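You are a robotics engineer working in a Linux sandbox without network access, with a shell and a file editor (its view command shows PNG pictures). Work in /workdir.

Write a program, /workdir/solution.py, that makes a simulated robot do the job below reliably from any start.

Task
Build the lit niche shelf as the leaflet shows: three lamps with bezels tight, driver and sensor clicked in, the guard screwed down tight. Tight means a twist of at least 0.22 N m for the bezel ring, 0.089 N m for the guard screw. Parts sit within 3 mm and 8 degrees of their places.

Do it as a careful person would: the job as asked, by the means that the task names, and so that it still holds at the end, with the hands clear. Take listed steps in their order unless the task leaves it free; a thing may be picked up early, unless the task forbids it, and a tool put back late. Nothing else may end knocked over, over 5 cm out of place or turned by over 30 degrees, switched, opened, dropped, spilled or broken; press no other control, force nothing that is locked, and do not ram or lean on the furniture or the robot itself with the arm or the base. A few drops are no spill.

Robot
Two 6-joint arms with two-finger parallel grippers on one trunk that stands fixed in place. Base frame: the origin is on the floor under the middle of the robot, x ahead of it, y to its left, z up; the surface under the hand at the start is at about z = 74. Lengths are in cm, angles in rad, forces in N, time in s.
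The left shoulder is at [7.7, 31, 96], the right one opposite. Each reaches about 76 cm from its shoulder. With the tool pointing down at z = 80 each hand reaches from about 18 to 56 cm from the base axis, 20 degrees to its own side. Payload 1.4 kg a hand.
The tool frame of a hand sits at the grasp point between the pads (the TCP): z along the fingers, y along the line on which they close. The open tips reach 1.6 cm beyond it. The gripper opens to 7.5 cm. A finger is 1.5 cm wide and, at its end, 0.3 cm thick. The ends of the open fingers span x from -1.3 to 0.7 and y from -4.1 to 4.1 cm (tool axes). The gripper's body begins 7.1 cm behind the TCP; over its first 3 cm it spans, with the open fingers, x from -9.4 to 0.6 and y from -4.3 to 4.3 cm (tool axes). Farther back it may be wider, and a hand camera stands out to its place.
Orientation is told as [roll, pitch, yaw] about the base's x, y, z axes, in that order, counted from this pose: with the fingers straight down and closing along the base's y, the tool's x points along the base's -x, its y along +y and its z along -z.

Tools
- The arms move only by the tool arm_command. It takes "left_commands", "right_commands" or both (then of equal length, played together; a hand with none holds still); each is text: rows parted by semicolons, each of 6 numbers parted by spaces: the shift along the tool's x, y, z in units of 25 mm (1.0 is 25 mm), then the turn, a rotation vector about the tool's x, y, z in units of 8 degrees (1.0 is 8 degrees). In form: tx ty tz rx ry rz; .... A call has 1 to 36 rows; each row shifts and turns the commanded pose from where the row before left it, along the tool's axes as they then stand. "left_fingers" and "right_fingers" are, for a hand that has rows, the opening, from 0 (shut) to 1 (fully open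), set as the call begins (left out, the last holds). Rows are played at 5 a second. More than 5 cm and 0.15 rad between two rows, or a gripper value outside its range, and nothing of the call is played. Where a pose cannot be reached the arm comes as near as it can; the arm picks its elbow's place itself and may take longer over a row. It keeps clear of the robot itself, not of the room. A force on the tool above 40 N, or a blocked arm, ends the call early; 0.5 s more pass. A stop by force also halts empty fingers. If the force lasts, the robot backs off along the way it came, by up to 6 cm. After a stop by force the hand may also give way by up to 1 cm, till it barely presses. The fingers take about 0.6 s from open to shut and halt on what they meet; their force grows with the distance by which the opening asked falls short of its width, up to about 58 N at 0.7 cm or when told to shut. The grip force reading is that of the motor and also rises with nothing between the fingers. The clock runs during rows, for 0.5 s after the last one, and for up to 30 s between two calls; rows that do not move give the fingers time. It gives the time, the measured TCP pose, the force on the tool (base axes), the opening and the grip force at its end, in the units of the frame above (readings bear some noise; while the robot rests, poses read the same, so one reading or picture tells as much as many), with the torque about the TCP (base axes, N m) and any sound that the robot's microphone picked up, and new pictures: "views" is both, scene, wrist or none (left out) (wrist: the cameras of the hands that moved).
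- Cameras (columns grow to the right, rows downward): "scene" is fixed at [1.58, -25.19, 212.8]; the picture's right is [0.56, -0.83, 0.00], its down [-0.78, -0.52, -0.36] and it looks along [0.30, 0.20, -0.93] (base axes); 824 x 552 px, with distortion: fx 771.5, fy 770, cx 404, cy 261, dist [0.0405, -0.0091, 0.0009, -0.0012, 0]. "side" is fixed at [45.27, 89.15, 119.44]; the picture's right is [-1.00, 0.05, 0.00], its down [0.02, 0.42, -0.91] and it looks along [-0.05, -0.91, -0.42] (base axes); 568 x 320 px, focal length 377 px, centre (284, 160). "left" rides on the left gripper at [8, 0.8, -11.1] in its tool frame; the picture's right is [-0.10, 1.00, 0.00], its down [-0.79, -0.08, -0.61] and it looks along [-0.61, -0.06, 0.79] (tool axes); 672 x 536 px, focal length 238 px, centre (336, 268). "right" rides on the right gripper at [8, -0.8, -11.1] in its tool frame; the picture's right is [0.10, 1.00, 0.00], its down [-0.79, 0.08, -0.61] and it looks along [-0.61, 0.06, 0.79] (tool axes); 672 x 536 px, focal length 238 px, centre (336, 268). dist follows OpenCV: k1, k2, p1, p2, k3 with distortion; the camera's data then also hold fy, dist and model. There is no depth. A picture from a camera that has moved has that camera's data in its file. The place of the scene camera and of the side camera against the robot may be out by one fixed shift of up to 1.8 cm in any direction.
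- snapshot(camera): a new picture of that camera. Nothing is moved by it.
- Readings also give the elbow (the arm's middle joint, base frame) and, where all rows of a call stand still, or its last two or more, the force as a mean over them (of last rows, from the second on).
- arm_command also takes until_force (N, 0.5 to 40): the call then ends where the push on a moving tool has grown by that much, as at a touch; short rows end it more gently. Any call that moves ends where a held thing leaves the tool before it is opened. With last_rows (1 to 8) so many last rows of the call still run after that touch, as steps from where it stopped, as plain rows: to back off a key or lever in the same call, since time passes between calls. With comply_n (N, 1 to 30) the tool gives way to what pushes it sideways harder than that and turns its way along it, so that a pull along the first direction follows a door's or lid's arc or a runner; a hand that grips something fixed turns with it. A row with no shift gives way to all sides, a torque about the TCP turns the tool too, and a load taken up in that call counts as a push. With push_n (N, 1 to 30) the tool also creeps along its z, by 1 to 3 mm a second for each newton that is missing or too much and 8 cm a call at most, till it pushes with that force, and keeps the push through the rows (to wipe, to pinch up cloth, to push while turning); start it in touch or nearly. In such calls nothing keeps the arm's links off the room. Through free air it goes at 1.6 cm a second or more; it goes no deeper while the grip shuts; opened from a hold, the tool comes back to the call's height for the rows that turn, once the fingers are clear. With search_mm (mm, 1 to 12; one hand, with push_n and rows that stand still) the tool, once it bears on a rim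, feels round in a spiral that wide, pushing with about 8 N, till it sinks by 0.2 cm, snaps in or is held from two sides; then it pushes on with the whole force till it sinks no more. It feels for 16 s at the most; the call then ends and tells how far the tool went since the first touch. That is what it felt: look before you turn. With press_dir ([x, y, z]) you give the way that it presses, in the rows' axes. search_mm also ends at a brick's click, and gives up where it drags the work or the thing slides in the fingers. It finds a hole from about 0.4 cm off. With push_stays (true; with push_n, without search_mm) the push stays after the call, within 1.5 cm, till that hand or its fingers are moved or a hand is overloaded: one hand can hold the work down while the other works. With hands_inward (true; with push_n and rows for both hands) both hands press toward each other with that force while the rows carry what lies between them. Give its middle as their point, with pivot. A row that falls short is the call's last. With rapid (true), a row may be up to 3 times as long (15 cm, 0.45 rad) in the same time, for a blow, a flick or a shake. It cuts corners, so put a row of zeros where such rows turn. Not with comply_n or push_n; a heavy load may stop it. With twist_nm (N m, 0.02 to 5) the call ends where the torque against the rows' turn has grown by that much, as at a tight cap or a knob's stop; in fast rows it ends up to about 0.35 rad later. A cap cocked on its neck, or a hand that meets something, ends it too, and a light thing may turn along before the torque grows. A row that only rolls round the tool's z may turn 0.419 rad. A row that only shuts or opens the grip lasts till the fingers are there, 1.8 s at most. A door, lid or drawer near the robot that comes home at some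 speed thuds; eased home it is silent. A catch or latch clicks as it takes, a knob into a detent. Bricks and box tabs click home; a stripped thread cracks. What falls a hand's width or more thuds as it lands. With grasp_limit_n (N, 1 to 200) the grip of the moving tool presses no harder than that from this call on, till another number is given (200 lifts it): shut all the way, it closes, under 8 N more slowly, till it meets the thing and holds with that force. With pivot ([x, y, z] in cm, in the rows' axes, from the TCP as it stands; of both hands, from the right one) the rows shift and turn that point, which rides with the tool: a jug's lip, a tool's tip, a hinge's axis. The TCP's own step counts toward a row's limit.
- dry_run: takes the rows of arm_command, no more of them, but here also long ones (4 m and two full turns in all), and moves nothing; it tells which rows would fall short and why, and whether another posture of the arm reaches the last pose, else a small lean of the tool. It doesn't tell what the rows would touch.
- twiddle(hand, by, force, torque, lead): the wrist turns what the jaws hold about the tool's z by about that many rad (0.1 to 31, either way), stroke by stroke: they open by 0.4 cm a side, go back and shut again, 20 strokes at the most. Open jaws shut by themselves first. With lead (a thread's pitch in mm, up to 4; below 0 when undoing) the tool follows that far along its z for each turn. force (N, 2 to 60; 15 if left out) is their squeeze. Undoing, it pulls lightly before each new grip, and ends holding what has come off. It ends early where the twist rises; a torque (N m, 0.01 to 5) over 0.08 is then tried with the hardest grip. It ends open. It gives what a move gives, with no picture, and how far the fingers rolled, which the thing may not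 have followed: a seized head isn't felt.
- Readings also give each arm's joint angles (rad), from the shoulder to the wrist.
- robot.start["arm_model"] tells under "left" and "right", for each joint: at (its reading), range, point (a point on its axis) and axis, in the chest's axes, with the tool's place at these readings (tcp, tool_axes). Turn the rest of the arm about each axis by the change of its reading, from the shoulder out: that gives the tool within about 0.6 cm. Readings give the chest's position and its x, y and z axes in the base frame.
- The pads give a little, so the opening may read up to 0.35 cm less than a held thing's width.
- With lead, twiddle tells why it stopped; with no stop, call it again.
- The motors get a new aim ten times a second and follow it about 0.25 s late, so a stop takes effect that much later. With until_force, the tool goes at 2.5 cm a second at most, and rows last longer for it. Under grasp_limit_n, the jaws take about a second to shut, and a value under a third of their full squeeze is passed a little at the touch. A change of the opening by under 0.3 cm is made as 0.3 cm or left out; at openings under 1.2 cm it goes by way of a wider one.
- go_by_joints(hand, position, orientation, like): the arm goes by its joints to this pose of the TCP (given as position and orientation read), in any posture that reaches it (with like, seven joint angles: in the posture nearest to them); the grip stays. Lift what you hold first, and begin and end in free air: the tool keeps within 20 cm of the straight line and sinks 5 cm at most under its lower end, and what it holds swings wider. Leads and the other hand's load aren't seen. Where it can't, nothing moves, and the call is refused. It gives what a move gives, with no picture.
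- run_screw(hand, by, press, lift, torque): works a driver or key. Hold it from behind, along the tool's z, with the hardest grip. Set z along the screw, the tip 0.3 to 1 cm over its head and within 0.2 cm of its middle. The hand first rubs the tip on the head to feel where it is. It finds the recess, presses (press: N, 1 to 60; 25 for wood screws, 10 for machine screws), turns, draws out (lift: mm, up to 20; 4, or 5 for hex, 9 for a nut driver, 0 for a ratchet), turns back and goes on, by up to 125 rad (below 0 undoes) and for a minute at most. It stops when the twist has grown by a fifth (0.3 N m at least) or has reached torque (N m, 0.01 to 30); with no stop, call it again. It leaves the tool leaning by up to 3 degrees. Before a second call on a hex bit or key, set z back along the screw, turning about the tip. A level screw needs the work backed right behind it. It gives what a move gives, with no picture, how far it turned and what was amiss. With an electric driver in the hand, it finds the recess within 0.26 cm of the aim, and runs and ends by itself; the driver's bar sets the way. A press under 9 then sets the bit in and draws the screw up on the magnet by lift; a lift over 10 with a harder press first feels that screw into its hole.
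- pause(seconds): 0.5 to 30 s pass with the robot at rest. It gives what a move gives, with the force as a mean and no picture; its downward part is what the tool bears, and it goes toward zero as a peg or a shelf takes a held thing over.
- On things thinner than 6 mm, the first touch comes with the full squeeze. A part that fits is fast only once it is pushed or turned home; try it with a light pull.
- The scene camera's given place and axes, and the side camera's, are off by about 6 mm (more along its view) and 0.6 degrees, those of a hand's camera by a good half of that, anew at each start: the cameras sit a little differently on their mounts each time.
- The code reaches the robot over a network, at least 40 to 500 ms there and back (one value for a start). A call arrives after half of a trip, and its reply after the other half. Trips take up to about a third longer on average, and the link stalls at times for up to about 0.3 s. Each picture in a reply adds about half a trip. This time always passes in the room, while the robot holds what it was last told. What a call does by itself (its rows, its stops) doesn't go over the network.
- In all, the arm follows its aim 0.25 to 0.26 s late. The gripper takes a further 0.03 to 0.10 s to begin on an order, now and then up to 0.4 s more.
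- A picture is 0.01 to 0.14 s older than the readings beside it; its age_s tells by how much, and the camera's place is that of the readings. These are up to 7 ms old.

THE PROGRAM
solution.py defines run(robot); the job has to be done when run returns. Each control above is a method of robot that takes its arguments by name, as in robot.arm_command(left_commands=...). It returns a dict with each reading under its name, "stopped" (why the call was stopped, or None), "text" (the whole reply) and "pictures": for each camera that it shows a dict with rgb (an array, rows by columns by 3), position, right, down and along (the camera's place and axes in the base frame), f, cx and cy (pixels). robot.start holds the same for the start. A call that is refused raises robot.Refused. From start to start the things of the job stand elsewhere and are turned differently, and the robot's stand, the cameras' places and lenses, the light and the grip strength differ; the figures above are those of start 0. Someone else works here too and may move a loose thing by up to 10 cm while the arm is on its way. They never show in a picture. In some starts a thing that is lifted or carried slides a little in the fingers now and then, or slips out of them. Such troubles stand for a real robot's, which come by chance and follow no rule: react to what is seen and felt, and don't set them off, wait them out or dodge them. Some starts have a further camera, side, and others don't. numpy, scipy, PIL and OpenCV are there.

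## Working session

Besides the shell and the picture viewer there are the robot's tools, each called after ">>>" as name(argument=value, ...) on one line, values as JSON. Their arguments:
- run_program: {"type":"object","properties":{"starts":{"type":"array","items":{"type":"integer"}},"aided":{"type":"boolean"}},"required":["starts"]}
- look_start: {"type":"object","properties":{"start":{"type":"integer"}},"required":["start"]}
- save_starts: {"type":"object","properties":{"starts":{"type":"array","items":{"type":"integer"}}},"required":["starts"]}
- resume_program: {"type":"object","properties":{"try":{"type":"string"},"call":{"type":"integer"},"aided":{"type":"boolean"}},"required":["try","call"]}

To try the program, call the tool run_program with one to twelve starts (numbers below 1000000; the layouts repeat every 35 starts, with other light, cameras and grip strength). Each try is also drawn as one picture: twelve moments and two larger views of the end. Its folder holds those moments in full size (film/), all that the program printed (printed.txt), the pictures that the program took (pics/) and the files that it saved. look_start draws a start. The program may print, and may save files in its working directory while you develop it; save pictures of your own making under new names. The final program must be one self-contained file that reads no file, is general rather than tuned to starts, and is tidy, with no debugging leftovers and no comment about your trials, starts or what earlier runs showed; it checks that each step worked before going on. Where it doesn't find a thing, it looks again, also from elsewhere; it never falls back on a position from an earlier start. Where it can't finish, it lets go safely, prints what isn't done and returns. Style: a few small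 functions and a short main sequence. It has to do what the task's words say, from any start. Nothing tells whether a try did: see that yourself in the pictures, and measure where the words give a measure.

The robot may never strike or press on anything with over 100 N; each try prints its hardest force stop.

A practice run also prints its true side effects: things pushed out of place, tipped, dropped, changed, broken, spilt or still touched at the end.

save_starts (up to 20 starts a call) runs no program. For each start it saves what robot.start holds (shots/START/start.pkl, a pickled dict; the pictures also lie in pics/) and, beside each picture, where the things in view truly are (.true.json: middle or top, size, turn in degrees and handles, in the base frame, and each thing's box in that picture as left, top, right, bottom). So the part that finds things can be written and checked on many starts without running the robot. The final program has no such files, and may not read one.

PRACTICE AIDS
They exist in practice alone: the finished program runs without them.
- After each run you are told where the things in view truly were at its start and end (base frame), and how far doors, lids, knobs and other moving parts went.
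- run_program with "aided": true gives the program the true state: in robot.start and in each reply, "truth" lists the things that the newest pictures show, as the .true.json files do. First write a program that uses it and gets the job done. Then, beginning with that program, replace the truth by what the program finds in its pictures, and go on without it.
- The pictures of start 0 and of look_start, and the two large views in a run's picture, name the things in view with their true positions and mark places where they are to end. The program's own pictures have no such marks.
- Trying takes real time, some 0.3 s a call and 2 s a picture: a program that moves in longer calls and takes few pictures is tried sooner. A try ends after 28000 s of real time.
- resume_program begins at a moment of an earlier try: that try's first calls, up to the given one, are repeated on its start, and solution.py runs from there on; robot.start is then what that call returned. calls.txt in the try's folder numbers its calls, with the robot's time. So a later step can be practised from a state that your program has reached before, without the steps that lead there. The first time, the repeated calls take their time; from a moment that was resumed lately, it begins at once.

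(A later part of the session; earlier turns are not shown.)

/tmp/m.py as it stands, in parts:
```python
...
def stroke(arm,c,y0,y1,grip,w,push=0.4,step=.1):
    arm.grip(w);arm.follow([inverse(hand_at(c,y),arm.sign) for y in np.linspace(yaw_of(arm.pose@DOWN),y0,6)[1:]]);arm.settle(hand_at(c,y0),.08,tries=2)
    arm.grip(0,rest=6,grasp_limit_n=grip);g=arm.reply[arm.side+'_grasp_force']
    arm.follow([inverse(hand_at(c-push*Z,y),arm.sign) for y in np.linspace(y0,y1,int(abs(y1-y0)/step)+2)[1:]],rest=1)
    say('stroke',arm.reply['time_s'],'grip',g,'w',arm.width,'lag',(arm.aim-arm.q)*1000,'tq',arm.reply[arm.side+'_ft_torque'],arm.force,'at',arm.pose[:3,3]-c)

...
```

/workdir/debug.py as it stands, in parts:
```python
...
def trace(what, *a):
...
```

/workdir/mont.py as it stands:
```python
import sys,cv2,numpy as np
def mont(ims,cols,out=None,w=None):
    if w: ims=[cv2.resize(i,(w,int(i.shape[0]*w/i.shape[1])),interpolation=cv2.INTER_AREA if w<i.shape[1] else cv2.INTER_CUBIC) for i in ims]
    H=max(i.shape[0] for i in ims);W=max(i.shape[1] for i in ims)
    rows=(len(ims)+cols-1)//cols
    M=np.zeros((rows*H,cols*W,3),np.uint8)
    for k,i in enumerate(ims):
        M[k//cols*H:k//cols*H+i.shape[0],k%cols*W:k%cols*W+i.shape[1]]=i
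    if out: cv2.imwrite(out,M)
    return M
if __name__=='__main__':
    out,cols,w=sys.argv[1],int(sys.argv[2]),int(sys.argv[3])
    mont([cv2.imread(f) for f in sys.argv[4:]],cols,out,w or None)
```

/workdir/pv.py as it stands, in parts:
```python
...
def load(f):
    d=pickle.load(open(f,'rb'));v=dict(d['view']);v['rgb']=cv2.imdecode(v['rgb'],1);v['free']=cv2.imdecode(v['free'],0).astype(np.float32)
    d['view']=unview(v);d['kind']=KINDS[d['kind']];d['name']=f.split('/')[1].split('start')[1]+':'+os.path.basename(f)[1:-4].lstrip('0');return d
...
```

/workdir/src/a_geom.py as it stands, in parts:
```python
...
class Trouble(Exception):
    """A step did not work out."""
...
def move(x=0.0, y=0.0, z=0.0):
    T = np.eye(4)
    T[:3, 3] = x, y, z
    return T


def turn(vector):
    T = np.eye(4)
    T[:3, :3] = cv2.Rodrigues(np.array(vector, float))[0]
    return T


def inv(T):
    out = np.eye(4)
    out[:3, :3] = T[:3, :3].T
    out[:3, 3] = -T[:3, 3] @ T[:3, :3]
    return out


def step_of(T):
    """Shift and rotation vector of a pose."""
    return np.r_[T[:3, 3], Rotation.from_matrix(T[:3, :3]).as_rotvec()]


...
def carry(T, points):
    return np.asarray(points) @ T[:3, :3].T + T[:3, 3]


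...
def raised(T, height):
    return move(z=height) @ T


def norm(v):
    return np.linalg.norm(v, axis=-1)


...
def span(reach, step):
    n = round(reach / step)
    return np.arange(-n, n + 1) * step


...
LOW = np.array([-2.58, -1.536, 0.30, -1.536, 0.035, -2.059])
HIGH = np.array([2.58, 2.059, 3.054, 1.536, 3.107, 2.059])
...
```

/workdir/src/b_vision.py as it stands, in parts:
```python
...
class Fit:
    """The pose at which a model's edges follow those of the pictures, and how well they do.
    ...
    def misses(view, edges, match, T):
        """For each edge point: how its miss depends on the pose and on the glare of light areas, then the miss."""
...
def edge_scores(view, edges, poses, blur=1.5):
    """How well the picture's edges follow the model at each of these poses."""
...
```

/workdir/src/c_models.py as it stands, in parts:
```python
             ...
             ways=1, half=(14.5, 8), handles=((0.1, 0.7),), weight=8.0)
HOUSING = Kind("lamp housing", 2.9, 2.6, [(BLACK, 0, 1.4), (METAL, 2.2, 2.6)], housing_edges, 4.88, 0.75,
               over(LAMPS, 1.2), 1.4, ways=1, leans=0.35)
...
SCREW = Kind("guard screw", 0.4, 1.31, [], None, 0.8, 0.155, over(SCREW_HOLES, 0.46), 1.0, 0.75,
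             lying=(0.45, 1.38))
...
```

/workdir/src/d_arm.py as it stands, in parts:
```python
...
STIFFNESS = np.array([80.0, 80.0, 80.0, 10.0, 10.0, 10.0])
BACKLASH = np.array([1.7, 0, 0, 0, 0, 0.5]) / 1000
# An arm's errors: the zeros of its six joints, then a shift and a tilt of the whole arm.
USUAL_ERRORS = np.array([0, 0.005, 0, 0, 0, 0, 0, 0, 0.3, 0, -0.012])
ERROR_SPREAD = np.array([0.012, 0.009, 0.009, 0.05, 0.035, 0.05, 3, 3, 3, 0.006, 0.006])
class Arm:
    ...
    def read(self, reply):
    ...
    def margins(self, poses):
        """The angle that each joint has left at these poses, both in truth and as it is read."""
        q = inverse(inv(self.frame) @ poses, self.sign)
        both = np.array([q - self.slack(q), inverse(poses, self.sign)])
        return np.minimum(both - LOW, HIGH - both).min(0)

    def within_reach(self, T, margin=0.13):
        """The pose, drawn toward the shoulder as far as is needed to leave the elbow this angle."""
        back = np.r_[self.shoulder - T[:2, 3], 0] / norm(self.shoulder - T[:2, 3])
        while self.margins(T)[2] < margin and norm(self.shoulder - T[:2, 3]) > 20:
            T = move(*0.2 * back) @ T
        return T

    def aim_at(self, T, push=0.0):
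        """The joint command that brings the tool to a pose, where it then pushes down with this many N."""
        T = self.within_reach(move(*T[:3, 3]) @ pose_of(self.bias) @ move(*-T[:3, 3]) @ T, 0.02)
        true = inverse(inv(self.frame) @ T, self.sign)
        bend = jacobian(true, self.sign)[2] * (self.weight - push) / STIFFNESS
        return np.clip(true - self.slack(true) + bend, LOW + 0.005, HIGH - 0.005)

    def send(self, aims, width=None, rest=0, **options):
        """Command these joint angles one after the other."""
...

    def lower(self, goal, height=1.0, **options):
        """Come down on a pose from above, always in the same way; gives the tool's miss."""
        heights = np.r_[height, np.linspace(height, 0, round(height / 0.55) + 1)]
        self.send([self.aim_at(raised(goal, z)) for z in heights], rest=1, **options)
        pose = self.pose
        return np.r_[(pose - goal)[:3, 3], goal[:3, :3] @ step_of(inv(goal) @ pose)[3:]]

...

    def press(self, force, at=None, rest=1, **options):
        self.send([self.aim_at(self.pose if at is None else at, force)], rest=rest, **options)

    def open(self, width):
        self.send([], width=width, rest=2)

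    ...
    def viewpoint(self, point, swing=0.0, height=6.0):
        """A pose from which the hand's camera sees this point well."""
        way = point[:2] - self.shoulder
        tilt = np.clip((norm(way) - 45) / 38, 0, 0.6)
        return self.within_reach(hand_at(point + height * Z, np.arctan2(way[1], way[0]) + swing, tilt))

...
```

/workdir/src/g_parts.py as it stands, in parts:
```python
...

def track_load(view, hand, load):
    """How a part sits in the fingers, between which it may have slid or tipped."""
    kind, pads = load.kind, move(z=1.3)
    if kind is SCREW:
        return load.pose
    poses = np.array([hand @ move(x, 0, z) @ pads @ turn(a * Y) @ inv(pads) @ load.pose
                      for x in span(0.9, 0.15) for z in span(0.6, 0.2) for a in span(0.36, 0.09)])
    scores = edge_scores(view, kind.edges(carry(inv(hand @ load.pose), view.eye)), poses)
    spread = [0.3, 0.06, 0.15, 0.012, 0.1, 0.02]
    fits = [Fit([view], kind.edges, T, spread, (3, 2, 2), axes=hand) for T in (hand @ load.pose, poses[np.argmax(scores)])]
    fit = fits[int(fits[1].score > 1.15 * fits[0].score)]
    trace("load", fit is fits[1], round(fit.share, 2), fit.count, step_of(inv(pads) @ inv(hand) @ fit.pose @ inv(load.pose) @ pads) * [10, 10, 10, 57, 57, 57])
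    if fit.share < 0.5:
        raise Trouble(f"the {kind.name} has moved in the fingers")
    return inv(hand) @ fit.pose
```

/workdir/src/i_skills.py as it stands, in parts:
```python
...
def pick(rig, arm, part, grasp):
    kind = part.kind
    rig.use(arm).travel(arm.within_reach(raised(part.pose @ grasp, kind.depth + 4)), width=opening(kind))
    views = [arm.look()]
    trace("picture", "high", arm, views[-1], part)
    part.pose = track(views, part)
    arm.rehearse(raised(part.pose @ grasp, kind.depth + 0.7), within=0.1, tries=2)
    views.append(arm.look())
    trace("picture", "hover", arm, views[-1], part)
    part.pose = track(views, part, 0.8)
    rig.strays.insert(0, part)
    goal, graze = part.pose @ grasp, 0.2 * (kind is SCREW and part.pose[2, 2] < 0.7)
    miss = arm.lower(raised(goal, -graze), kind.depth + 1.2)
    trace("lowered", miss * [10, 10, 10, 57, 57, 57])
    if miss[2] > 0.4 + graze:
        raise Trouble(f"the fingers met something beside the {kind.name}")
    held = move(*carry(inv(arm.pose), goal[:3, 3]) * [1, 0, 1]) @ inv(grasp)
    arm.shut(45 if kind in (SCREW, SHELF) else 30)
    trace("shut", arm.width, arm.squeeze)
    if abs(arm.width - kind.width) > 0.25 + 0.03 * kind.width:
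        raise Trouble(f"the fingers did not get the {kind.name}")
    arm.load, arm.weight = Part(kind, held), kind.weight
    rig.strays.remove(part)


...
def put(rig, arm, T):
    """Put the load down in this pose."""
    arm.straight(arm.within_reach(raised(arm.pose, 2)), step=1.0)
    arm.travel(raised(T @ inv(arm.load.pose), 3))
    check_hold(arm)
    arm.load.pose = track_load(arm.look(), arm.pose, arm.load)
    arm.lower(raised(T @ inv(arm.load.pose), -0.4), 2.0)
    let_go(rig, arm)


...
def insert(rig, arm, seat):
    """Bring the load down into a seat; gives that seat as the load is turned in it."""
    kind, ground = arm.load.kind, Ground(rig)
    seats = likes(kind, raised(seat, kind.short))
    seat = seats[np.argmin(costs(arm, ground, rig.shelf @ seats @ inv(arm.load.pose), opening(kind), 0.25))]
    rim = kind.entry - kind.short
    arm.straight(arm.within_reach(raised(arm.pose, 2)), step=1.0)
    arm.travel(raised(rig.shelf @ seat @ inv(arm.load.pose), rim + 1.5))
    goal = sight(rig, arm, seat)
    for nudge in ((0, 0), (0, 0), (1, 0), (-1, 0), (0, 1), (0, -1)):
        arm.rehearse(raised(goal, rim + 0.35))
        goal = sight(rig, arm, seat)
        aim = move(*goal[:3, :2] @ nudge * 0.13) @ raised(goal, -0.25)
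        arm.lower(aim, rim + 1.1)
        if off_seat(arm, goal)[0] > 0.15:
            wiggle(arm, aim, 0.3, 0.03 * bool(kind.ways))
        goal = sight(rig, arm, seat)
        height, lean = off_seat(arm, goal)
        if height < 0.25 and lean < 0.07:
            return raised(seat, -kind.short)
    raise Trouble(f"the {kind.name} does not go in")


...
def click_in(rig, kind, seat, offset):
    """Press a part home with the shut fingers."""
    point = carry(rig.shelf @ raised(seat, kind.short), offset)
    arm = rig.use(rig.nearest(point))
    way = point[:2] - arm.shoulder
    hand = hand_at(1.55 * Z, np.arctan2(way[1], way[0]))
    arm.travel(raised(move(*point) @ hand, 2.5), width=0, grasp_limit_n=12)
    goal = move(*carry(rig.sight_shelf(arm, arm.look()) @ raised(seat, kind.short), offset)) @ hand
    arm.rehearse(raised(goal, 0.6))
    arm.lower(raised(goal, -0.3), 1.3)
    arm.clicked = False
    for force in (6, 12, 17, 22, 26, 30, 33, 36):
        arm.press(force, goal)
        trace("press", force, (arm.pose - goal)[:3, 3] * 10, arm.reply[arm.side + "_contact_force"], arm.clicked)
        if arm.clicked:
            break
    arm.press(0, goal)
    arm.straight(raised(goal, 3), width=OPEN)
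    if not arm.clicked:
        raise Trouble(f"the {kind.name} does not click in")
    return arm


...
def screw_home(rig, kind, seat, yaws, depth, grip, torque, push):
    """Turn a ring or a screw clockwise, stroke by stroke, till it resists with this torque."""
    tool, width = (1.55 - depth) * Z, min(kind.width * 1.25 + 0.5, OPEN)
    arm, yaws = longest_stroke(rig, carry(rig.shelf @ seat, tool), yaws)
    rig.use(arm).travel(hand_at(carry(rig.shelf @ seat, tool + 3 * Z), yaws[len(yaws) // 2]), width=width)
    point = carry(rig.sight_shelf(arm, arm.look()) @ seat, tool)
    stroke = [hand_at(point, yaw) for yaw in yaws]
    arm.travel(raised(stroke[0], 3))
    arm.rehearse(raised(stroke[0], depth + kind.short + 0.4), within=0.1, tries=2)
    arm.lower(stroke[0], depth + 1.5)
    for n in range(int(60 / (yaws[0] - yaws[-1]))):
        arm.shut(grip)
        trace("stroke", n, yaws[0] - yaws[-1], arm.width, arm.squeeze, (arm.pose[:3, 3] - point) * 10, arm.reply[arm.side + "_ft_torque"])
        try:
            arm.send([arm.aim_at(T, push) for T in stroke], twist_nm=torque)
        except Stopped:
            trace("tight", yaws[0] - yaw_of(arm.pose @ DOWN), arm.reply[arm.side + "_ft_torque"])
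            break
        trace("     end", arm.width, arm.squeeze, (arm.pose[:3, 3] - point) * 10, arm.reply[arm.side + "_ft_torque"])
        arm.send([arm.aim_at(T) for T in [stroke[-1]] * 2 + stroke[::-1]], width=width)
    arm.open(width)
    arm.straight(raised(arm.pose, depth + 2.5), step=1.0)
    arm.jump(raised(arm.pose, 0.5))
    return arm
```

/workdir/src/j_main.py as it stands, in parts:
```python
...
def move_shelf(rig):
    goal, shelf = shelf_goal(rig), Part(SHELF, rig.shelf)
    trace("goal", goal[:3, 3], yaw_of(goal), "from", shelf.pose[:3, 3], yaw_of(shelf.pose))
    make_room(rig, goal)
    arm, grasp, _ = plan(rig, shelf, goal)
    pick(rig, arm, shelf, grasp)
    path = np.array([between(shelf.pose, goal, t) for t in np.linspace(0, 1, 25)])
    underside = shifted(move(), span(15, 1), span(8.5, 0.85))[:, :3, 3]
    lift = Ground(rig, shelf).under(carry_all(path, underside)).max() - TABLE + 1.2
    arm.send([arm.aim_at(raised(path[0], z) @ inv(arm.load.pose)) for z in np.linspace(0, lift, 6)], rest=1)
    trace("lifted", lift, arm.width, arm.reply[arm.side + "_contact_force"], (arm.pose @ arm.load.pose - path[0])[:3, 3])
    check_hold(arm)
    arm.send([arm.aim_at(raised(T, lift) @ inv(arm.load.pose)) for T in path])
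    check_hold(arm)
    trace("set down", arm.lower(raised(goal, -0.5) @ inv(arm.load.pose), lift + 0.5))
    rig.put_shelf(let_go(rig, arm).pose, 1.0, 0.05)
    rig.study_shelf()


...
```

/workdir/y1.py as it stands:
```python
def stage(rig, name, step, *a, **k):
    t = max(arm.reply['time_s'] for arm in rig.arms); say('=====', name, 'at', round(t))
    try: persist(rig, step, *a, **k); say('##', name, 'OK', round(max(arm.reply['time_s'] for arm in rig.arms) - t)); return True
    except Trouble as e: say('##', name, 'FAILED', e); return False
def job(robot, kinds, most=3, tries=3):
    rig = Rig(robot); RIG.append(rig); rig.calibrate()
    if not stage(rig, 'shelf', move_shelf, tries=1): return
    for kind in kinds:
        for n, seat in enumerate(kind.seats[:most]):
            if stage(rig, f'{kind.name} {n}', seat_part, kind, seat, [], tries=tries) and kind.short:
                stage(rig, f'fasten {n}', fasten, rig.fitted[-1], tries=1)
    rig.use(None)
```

View /workdir/start0/pics/000_scene.png

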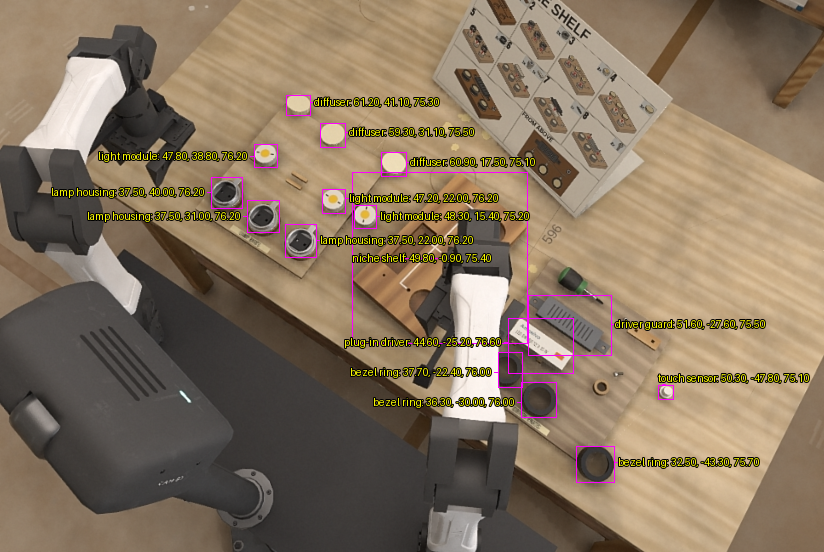

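```bash
cd /workdir && cat x13.py && cat data.py truth.py dev.py && cat shots/0/pics/*scene*.true.json | head -60
```

```text
def run(robot):
    rig=Rig(robot);rig.use(None);rng=np.random.default_rng(1);log=[]
    D=np.array([6,10,12,10,8,6])/1000
    for arm,pose in ((rig.arms[0],hand_at([34,8,80+3],-2.3,-.5)),(rig.arms[1],hand_at([41,-3,83],.7)),(rig.arms[1],hand_at([43,8,83],.8,.35))):
        rig.use(arm).travel(pose)
        for name in ('v1','v2','v3','v4','v5'):
            arm.bias=np.zeros(6)
            for k in range(4):
                G=move(*rng.normal(0,.12,3))@pose;a=arm.aim_at(G);s=np.array([1,1,1,-1,1,1])
                zs={'v1':(4,4,3.2,2.4,1.8,1.3,.9,.6,.3,0),'v2':(3,3,2.4,1.8,1.3,.9,.6,.4,.2,.1,0),'v3':np.r_[3,3,np.linspace(2.6,0,14)],'v4':np.r_[2,2,np.linspace(1.8,0,19)],'v5':np.r_[4,np.linspace(4,0,11)]}[name]
                arm.send([a-s*D*z for z in zs],rest=1);e1=(arm.pose-G)[:3,3];l1=arm.aim-arm.q
                arm.send([arm.aim_at(raised(G,-z)) for z in (.2,.4,.6)],rest=1);e2=(arm.pose-raised(G,-.6))[:3,3]
                log.append((name,pose,s,e1,l1,e2,arm.aim-arm.q,arm.q))
    keep('log',log)
from dev import *
KINDS={k.name:k for k in PARTS}
def tape0(d):
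    f=open(d+'/tape.pkl','rb');out=[]
    try:
        while 1: out.append(pickle.load(f))
    except EOFError: return out
def pic(p): return dict(p,rgb=cv2.imdecode(p['rgb'],1))
def read_pose(r,side):
    M=move(*r[side+'_position']);M[:3,:3]=Rotation.from_euler('xyz',r[side+'_orientation']).as_matrix();return M@DOWN
def true_pose(t):
    k=KINDS.get(t['name']);T=move(*t['centre'][:2],t['foot_top_z'][1])@turn(np.radians(t['yaw'])*Z)
    return T@move(y=-.65) if k is HOUSING else T
def unview(d):
    v=View.__new__(View);v.__dict__=dict(d)
    v.image=cv2.GaussianBlur(v.rgb.astype(np.float32),(0,0),.6);return v
class Played:
    """offline robot that serves a tape"""
    Refused=KeyError
    def __init__(self,run):
        self.tape=tape0(glob.glob('runs/'+run)[0]);self.n=0;self.start=self.serve('start')
    def serve(self,name):
        was,a,r=self.tape[self.n];assert was==name,(was,name,self.n);self.n+=1
        return dict(r,pictures={c:pic(p) for c,p in r.get('pictures',{}).items()})
    def __getattr__(self,name): return lambda **a:self.serve(name)
import json,glob,pickle
def things(s):
    out={}
    for f in sorted(glob.glob(f'shots/{s}/pics/*.true.json')):
        for t in json.load(open(f))['things']:
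            out[(t['name'],tuple(t.get('centre',t.get('top'))))]=t
    return list(out.values())
def start(s): return pickle.load(open(f'shots/{s}/start.pkl','rb'))
# offline helpers: exec the sources
import glob,pickle,sys,json
for _f in sorted(glob.glob('/workdir/src/[a-x]_*.py')): exec(compile(open(_f).read(),_f,'exec'))
from mont import mont
from truth import things,start
np.set_printoptions(precision=3,suppress=True,linewidth=190)
def overlay(view,E,T,agrees=None,s=3,pad=12,size=None):
    u=view.project(carry(T,E[:,:3]));H,W=view.rgb.shape[:2]
    x0,y0=np.clip(u.min(0)-pad,0,[W-20,H-20]).astype(int);x1,y1=np.clip(u.max(0)+pad,[x0+20,y0+20],[W,H]).astype(int)
    if size: s=size/max(x1-x0,y1-y0)
    im=cv2.resize(view.rgb[y0:y1,x0:x1,::-1],None,fx=s,fy=s,interpolation=cv2.INTER_CUBIC)
    for i,v in enumerate(u):
        c=(0,255,0) if agrees is None or agrees[i] else (0,0,255)
        if abs(v).max()<3000: cv2.circle(im,tuple(np.round(((v-[x0,y0]+.5)*s-.5)*16).astype(int)),14,c,-1,cv2.LINE_AA,4)
    return im
def label(im,t):
    im=np.ascontiguousarray(im);cv2.putText(im,t,(2,12),0,.42,(0,0,0),3);cv2.putText(im,t,(2,12),0,.42,(0,255,255),1);return im

LOG=[]
def trace(*a): LOG.append(a)
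class Fake:
    def __init__(self,s): self.start=start(s)
{"time_s": 0.0, "things": [{"name": "niche shelf", "centre": [49.8, -0.9, 75.4], "size": [30.0, 17.0, 2.8], "yaw": -8.0, "tilt": 0, "foot_top_z": [74.0, 76.8], "box": [352, 172, 527, 343]}, {"name": "lamp housing", "centre": [37.5, 40.0, 76.2], "size": [5.8, 7.1, 2.6], "yaw": -90.0, "tilt": 0, "foot_top_z": [74.9, 77.5], "box": [211, 177, 242, 208]}, {"name": "light module", "centre": [47.8, 38.8, 76.2], "size": [4.2, 4.2, 2.4], "yaw": 115.0, "tilt": 0, "foot_top_z": [75.0, 77.4], "box": [254, 144, 277, 167]}, {"name": "diffuser", "centre": [61.2, 41.1, 75.3], "size": [4.9, 4.9, 1.2], "yaw": -63.0, "tilt": 18, "foot_top_z": [73.7, 76.9], "box": [286, 95, 310, 115]}, {"name": "lamp housing", "centre": [37.5, 31.0, 76.2], "size": [5.8, 7.1, 2.6], "yaw": -90.0, "tilt": 0, "foot_top_z": [74.9, 77.5], "box": [247, 200, 279, 232]}, {"name": "light module", "centre": [48.3, 15.4, 75.2], "size": [4.2, 4.2, 2.4], "yaw": 24.0, "tilt": 0, "foot_top_z": [74.0, 76.4], "box": [354, 205, 376, 228]}, {"name": "diffuser", "centre": [59.3, 31.1, 75.5], "size": [4.9, 4.9, 1.2], "yaw": 105.0, "tilt": 0, "foot_top_z": [74.9, 76.1], "box": [320, 123, 345, 147]}, {"name": "lamp housing", "centre": [37.5, 22.0, 76.2], "size": [5.8, 7.1, 2.6], "yaw": -90.0, "tilt": 0, "foot_top_z": [74.9, 77.5], "box": [285, 224, 316, 257]}, {"name": "light module", "centre": [47.2, 22.0, 76.2], "size": [4.2, 4.2, 2.4], "yaw": -90.0, "tilt": 0, "foot_top_z": [75.0, 77.4], "box": [322, 189, 345, 213]}, {"name": "diffuser", "centre": [60.9, 17.5, 75.1], "size": [4.9, 4.9, 1.2], "yaw": -72.0, "tilt": 12, "foot_top_z": [73.8, 76.3], "box": [381, 152, 406, 176]}, {"name": "driver guard", "centre": [51.6, -27.6, 75.5], "size": [16.4, 4.3, 1.3], "yaw": -93.0, "tilt":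 0, "foot_top_z": [74.9, 76.2], "box": [528, 295, 611, 355]}, {"name": "bezel ring", "centre": [37.7, -22.4, 76.0], "size": [5.7, 5.7, 2.3], "yaw": 82.0, "tilt": 0, "foot_top_z": [74.9, 77.2], "box": [498, 352, 522, 387]}, {"name": "bezel ring", "centre": [36.3, -30.0, 76.0], "size": [5.7, 5.7, 2.3], "yaw": -93.0, "tilt": 0, "foot_top_z": [74.9, 77.2], "box": [521, 382, 556, 417]}, {"name": "bezel ring", "centre": [32.5, -43.3, 75.7], "size": [5.7, 5.7, 2.3], "yaw": -165.0, "tilt": 12, "foot_top_z": [73.8, 77.7], "box": [576, 446, 614, 482]}, {"name": "plug-in driver", "centre": [44.6, -25.2, 76.6], "size": [11.0, 3.6, 3.2], "yaw": -93.0, "tilt": 0, "foot_top_z": [75.0, 78.2], "box": [508, 318, 573, 373]}, {"name": "touch sensor", "centre": [50.3, -47.8, 75.1], "size": [2.2, 2.2, 2.2], "yaw": 146.0, "tilt": 180, "foot_top_z": [74.0, 76.2], "box": [658, 385, 673, 399]}]}
```

```bash
cd /workdir && ls -d runs/03[3-5]* && cat > t37.py <<'E'
from data import *
for d in sorted(glob.glob('runs/035*')):
    f=glob.glob(d+'/k*log.pkl')
    if not f: continue
    log=pickle.load(open(f[0],'rb'))
    for i in range(0,len(log),20):
        for j in (0,4,16):
            L=log[i+j:i+j+4]
            e1=np.array([l[3] for l in L])*10;e2=np.array([l[5] for l in L])*10
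            print(d[-7:],i//20,L[0][0],'e1',e1.mean(0).round(1),e1.std(0).round(1),'drift',(e2-e1).mean(0).round(1),(e2-e1).std(0).round(1))
E
python3 t37.py
```

```text
runs/033_start0
runs/033_start16
runs/033_start20
runs/033_start5
runs/034_start0
runs/034_start20
runs/034_start5
runs/035_start0
runs/035_start16
runs/035_start5
_start0 0 v1 e1 [ 1.  -0.5  0.7] [0.5 0.5 0.5] drift [-0.2  0.1  0.6] [0.8 0.6 1.2]
_start0 0 v2 e1 [0.9 0.2 0.1] [0.6 0.4 0.2] drift [ 0.  -0.5  0.6] [0.  0.5 1. ]
_start0 0 v5 e1 [ 0.1  0.1 -1.6] [0.6 0.6 0.4] drift [ 0.1 -0.4  0.4] [0.3 0.5 0.2]
_start0 1 v1 e1 [ 0.9 -0.8  1.4] [0.7 0.6 1.2] drift [0.5 0.9 1.7] [0.4 0.5 1.4]
_start0 1 v2 e1 [ 0.1 -0.1  2.3] [0.4 0.4 0.5] drift [0.6 0.5 0.9] [0.5 0.5 1.2]
_start0 1 v5 e1 [0.9 2.2 4.9] [0.5 0.8 0.6] drift [0.3 0.5 1.2] [0.8 0.8 1.3]
_start0 2 v1 e1 [1.4 2.  6.1] [0.4 0.6 1.3] drift [0.1 0.1 0.4] [0.4 0.4 1.1]
_start0 2 v2 e1 [1.6 1.3 4.7] [0.4 0.4 1.6] drift [0.3 0.3 1.5] [0.4 0.4 1.4]
_start0 2 v5 e1 [ 0.1 -1.9  4.7] [1.  0.6 0.7] drift [0.3 0.6 1.1] [0.8 0.7 2. ]
start16 0 v1 e1 [0.5 0.  1.3] [0.3 0.5 0.2] drift [-0.   0.1  0. ] [0.5 0.7 0.5]
start16 0 v2 e1 [ 0.8 -0.3  1.1] [0.6 0.6 0.5] drift [-0.4  0.5 -0.4] [0.4 0.4 0.7]
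start16 0 v5 e1 [-0.4 -0.3 -0.9] [0.4 0.8 0.6] drift [-0.1  0.5 -0.2] [0.4 0.6 0.8]
start16 1 v1 e1 [-0.1 -0.7  0.7] [0.2 0.4 0.7] drift [0.3 0.3 1.4] [0.4 0.2 0.3]
start16 1 v2 e1 [0.5 0.5 2.1] [0.4 0.4 0.4] drift [-0.1 -0.1  0.4] [0.4 0.3 0.5]
start16 1 v5 e1 [1.3 2.8 4.6] [0.3 0.4 0.4] drift [0.3 0.4 1.5] [0.2 0.3 0.5]
start16 2 v1 e1 [1.2 2.1 5.4] [0.6 0.5 1.2] drift [0.3 0.3 0.9] [1.  0.6 1.7]
start16 2 v2 e1 [0.3 1.8 3.4] [0.3 0.7 1.8] drift [0.8 0.1 1.6] [0.7 0.2 0.6]
start16 2 v5 e1 [-0.1 -0.9  4.7] [0.5 0.5 0.7] drift [-0.  -0.3  0.1] [0.3 0.5 0.6]
_start5 0 v1 e1 [ 0.6 -0.1  0.5] [0.4 1.  0.6] drift [-0.   0.5  0.5] [0.4 0.9 0.7]
_start5 0 v2 e1 [ 1.3 -0.3  0.7] [0.2 0.9 0.4] drift [-0.2  0.7  0.2] [0.4 0.8 0.4]
_start5 0 v5 e1 [-0.3 -0.5 -0.7] [0.5 0.5 0.9] drift [ 0.1  0.1 -0.1] [0.2 0.1 1. ]
_start5 1 v1 e1 [ 1.  -0.6  3. ] [0.3 0.4 0.2] drift [-0.4  0.2 -0.6] [0.5 0.2 0.4]
_start5 1 v2 e1 [ 1.  -0.1  2.8] [0.9 0.4 0.5] drift [ 0.3 -0.   0.5] [0.9 0.4 0.6]
_start5 1 v5 e1 [1.9 2.3 5.2] [0.7 0.5 0.5] drift [0.2 0.2 0.7] [0.7 0.5 0.5]
_start5 2 v1 e1 [2.7 2.1 6.4] [0.7 0.5 0.3] drift [-0.1 -0.1  0.3] [0.5 0.4 0.6]
_start5 2 v2 e1 [2.9 1.4 6.9] [0.4 0.3 0.5] drift [-0.2 -0.4  0. ] [0.3 0.4 1.1]
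_start5 2 v5 e1 [ 0.7 -2.2  4. ] [0.6 0.6 1.6] drift [0.1 0.2 0.7] [0.5 0.6 1. ]
```

```bash
cd /workdir && python3 - <<'E'
import re
def sub(f,a,b,n=1):
    s=open(f).read(); assert s.count(a)>=1,(f,a); open(f,'w').write(s.replace(a,b) if n==0 else s.replace(a,b,n))
sub('src/c_models.py','housing_edges, 4.88, 0.75,','housing_edges, 4.86, 0.5,')
f='src/d_arm.py'
sub(f,'''BACKLASH = np.array([1.7, 0, 0, 0, 0, 0.5]) / 1000
''','''BACKLASH = np.array([1.7, 0, 0, 0, 0, 0.5]) / 1000
RUN_IN = np.outer([4, 4, 3.2, 2.4, 1.8, 1.3, 0.9, 0.6, 0.3, 0], [-6, -10, -12, 10, -8, -6]) / 1000
''')
sub(f,'''as far as is needed to leave the elbow this angle."""''','''as far as is needed to leave elbow and wrist this angle."""''')
sub(f,'while self.margins(T)[2] < margin and','while self.margins(T)[2:4].min() < margin and')
s=open(f).read()
a=s.index('    def lower(self');b=s.index('    def press(self')
s=s[:a]+'''    def lower(self, goal, last=0.0):
        """Come down on a pose, the last cm in a straight line; gives the tool's miss.

        All joints run in the same way each time, so that their friction always holds them back alike.
        """
        top, here = raised(goal, last), self.pose
        path = [self.aim_at(raised(here, top[2, 3] + 1 - here[2, 3]))] * int(here[2, 3] < top[2, 3] - 0.3)
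        path += list(np.clip(self.aim_at(top) + RUN_IN, LOW + 0.005, HIGH - 0.005))
        path += [self.aim_at(raised(goal, z)) for z in np.linspace(last, 0, int(np.ceil(last / 0.3)) + 1)[1:]]
        self.send(path, rest=1)
        pose = self.pose
        return np.r_[(pose - goal)[:3, 3], goal[:3, :3] @ step_of(inv(goal) @ pose)[3:]]

    def rehearse(self, goal, within=0.07, tries=3):
        """Come down in free air, to learn by how much the tool misses."""
        for k in range(tries):
            miss = self.lower(goal)
            trace("rehearse", miss * [10, 10, 10, 57, 57, 57])
            good = norm(miss[:3] * [1, 1, 0.4]) < within
            self.bias = self.bias - np.clip(miss, -1, 1) * np.repeat([0.85, 0.6], 3) / (1 + 0.7 * k + good)
            if good:
                break

'''+s[b:]
open(f,'w').write(s)
sub(f,'tilt = np.clip((norm(way) - 45) / 38, 0, 0.6)','tilt = np.clip((norm(way) - 40) / 36, 0, 0.65)')
sub(f,'np.arctan2(way[1], way[0]) + swing, tilt))','np.arctan2(way[1], way[0]) + swing, tilt), 0.2)')
f='src/g_parts.py'
s=open(f).read()
a=s.index('def track_load(')
s=s[:a]+'''def best_of(view, kind, poses, blur=1.5):
    poses = np.array(poses)
    edges = kind.edges(carry(inv(poses[len(poses) // 2]), view.eye))
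    return poses[np.argmax(edge_scores(view, edges, poses, blur))]


def track_load(view, hand, load):
    """How a part sits in the fingers, between which it may have slid, tipped or spun."""
    kind, pads, before = load.kind, move(z=1.3), hand @ load.pose
    if kind is SCREW:
        return load.pose
    moved = best_of(view, kind, [hand @ move(x, 0, z) @ pads @ turn(a * Y) @ inv(pads) @ load.pose
                                 for x in span(0.9, 0.15) for z in span(0.6, 0.2) for a in span(0.36, 0.09)])
    axes, spins = move(), kind.ways and not any(kind.half)
    axes[:3, :3] = np.c_[np.cross(hand[:3, 1], before[:3, 2]), hand[:3, 1], before[:3, 2]]
    fits = []
    for T in (before, moved):
        for _ in range(1 + spins):
            T = best_of(view, kind, [T @ turn(a * Z) for a in span(0.6 * spins, 0.04)], 1.0)
            fit = Fit([view], kind.edges, T, [0.3, 0.06, 0.15, 0.012, 0.1, 0.02 + 0.1 * spins], (3, 2, 2), axes=axes)
            T = fit.pose
        fits.append(fit)
    fit = fits[int(fits[1].score > 1.15 * fits[0].score)]
    trace("load", fit is fits[1], round(fit.share, 2), fit.count, step_of(inv(pads) @ inv(hand) @ fit.pose @ inv(load.pose) @ pads) * [10, 10, 10, 57, 57, 57])
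    if fit.share < 0.5:
        raise Trouble(f"the {kind.name} has moved in the fingers")
    return inv(hand) @ fit.pose
'''
open(f,'w').write(s)
f='src/i_skills.py'
sub(f,'arm.lower(raised(goal, -graze), kind.depth + 1.2)','arm.lower(raised(goal, -graze), 0.5 * kind.depth)')
sub(f,'> 0.25 + 0.03 * kind.width:','> 0.2 + 0.02 * kind.width:')
sub(f,'arm.lower(raised(T @ inv(arm.load.pose), -0.4), 2.0)','arm.lower(raised(T @ inv(arm.load.pose), -0.5), 0.6)')
sub(f,'arm.lower(aim, rim + 1.1)','arm.lower(aim, rim + 0.4)')
sub(f,'arm.lower(raised(goal, -0.3), 1.3)','arm.lower(raised(goal, -0.3), 0.4)')
sub(f,'arm.lower(stroke[0], depth + 1.5)','arm.lower(stroke[0], depth)')
sub('src/j_main.py','lift + 0.5))','lift))')
E
cat y1.py > y2.py; echo 'def run(robot): job(robot, PARTS, 1, 2)' >> y2.py; ./b.sh y2.py
```

```text
(no output)
```

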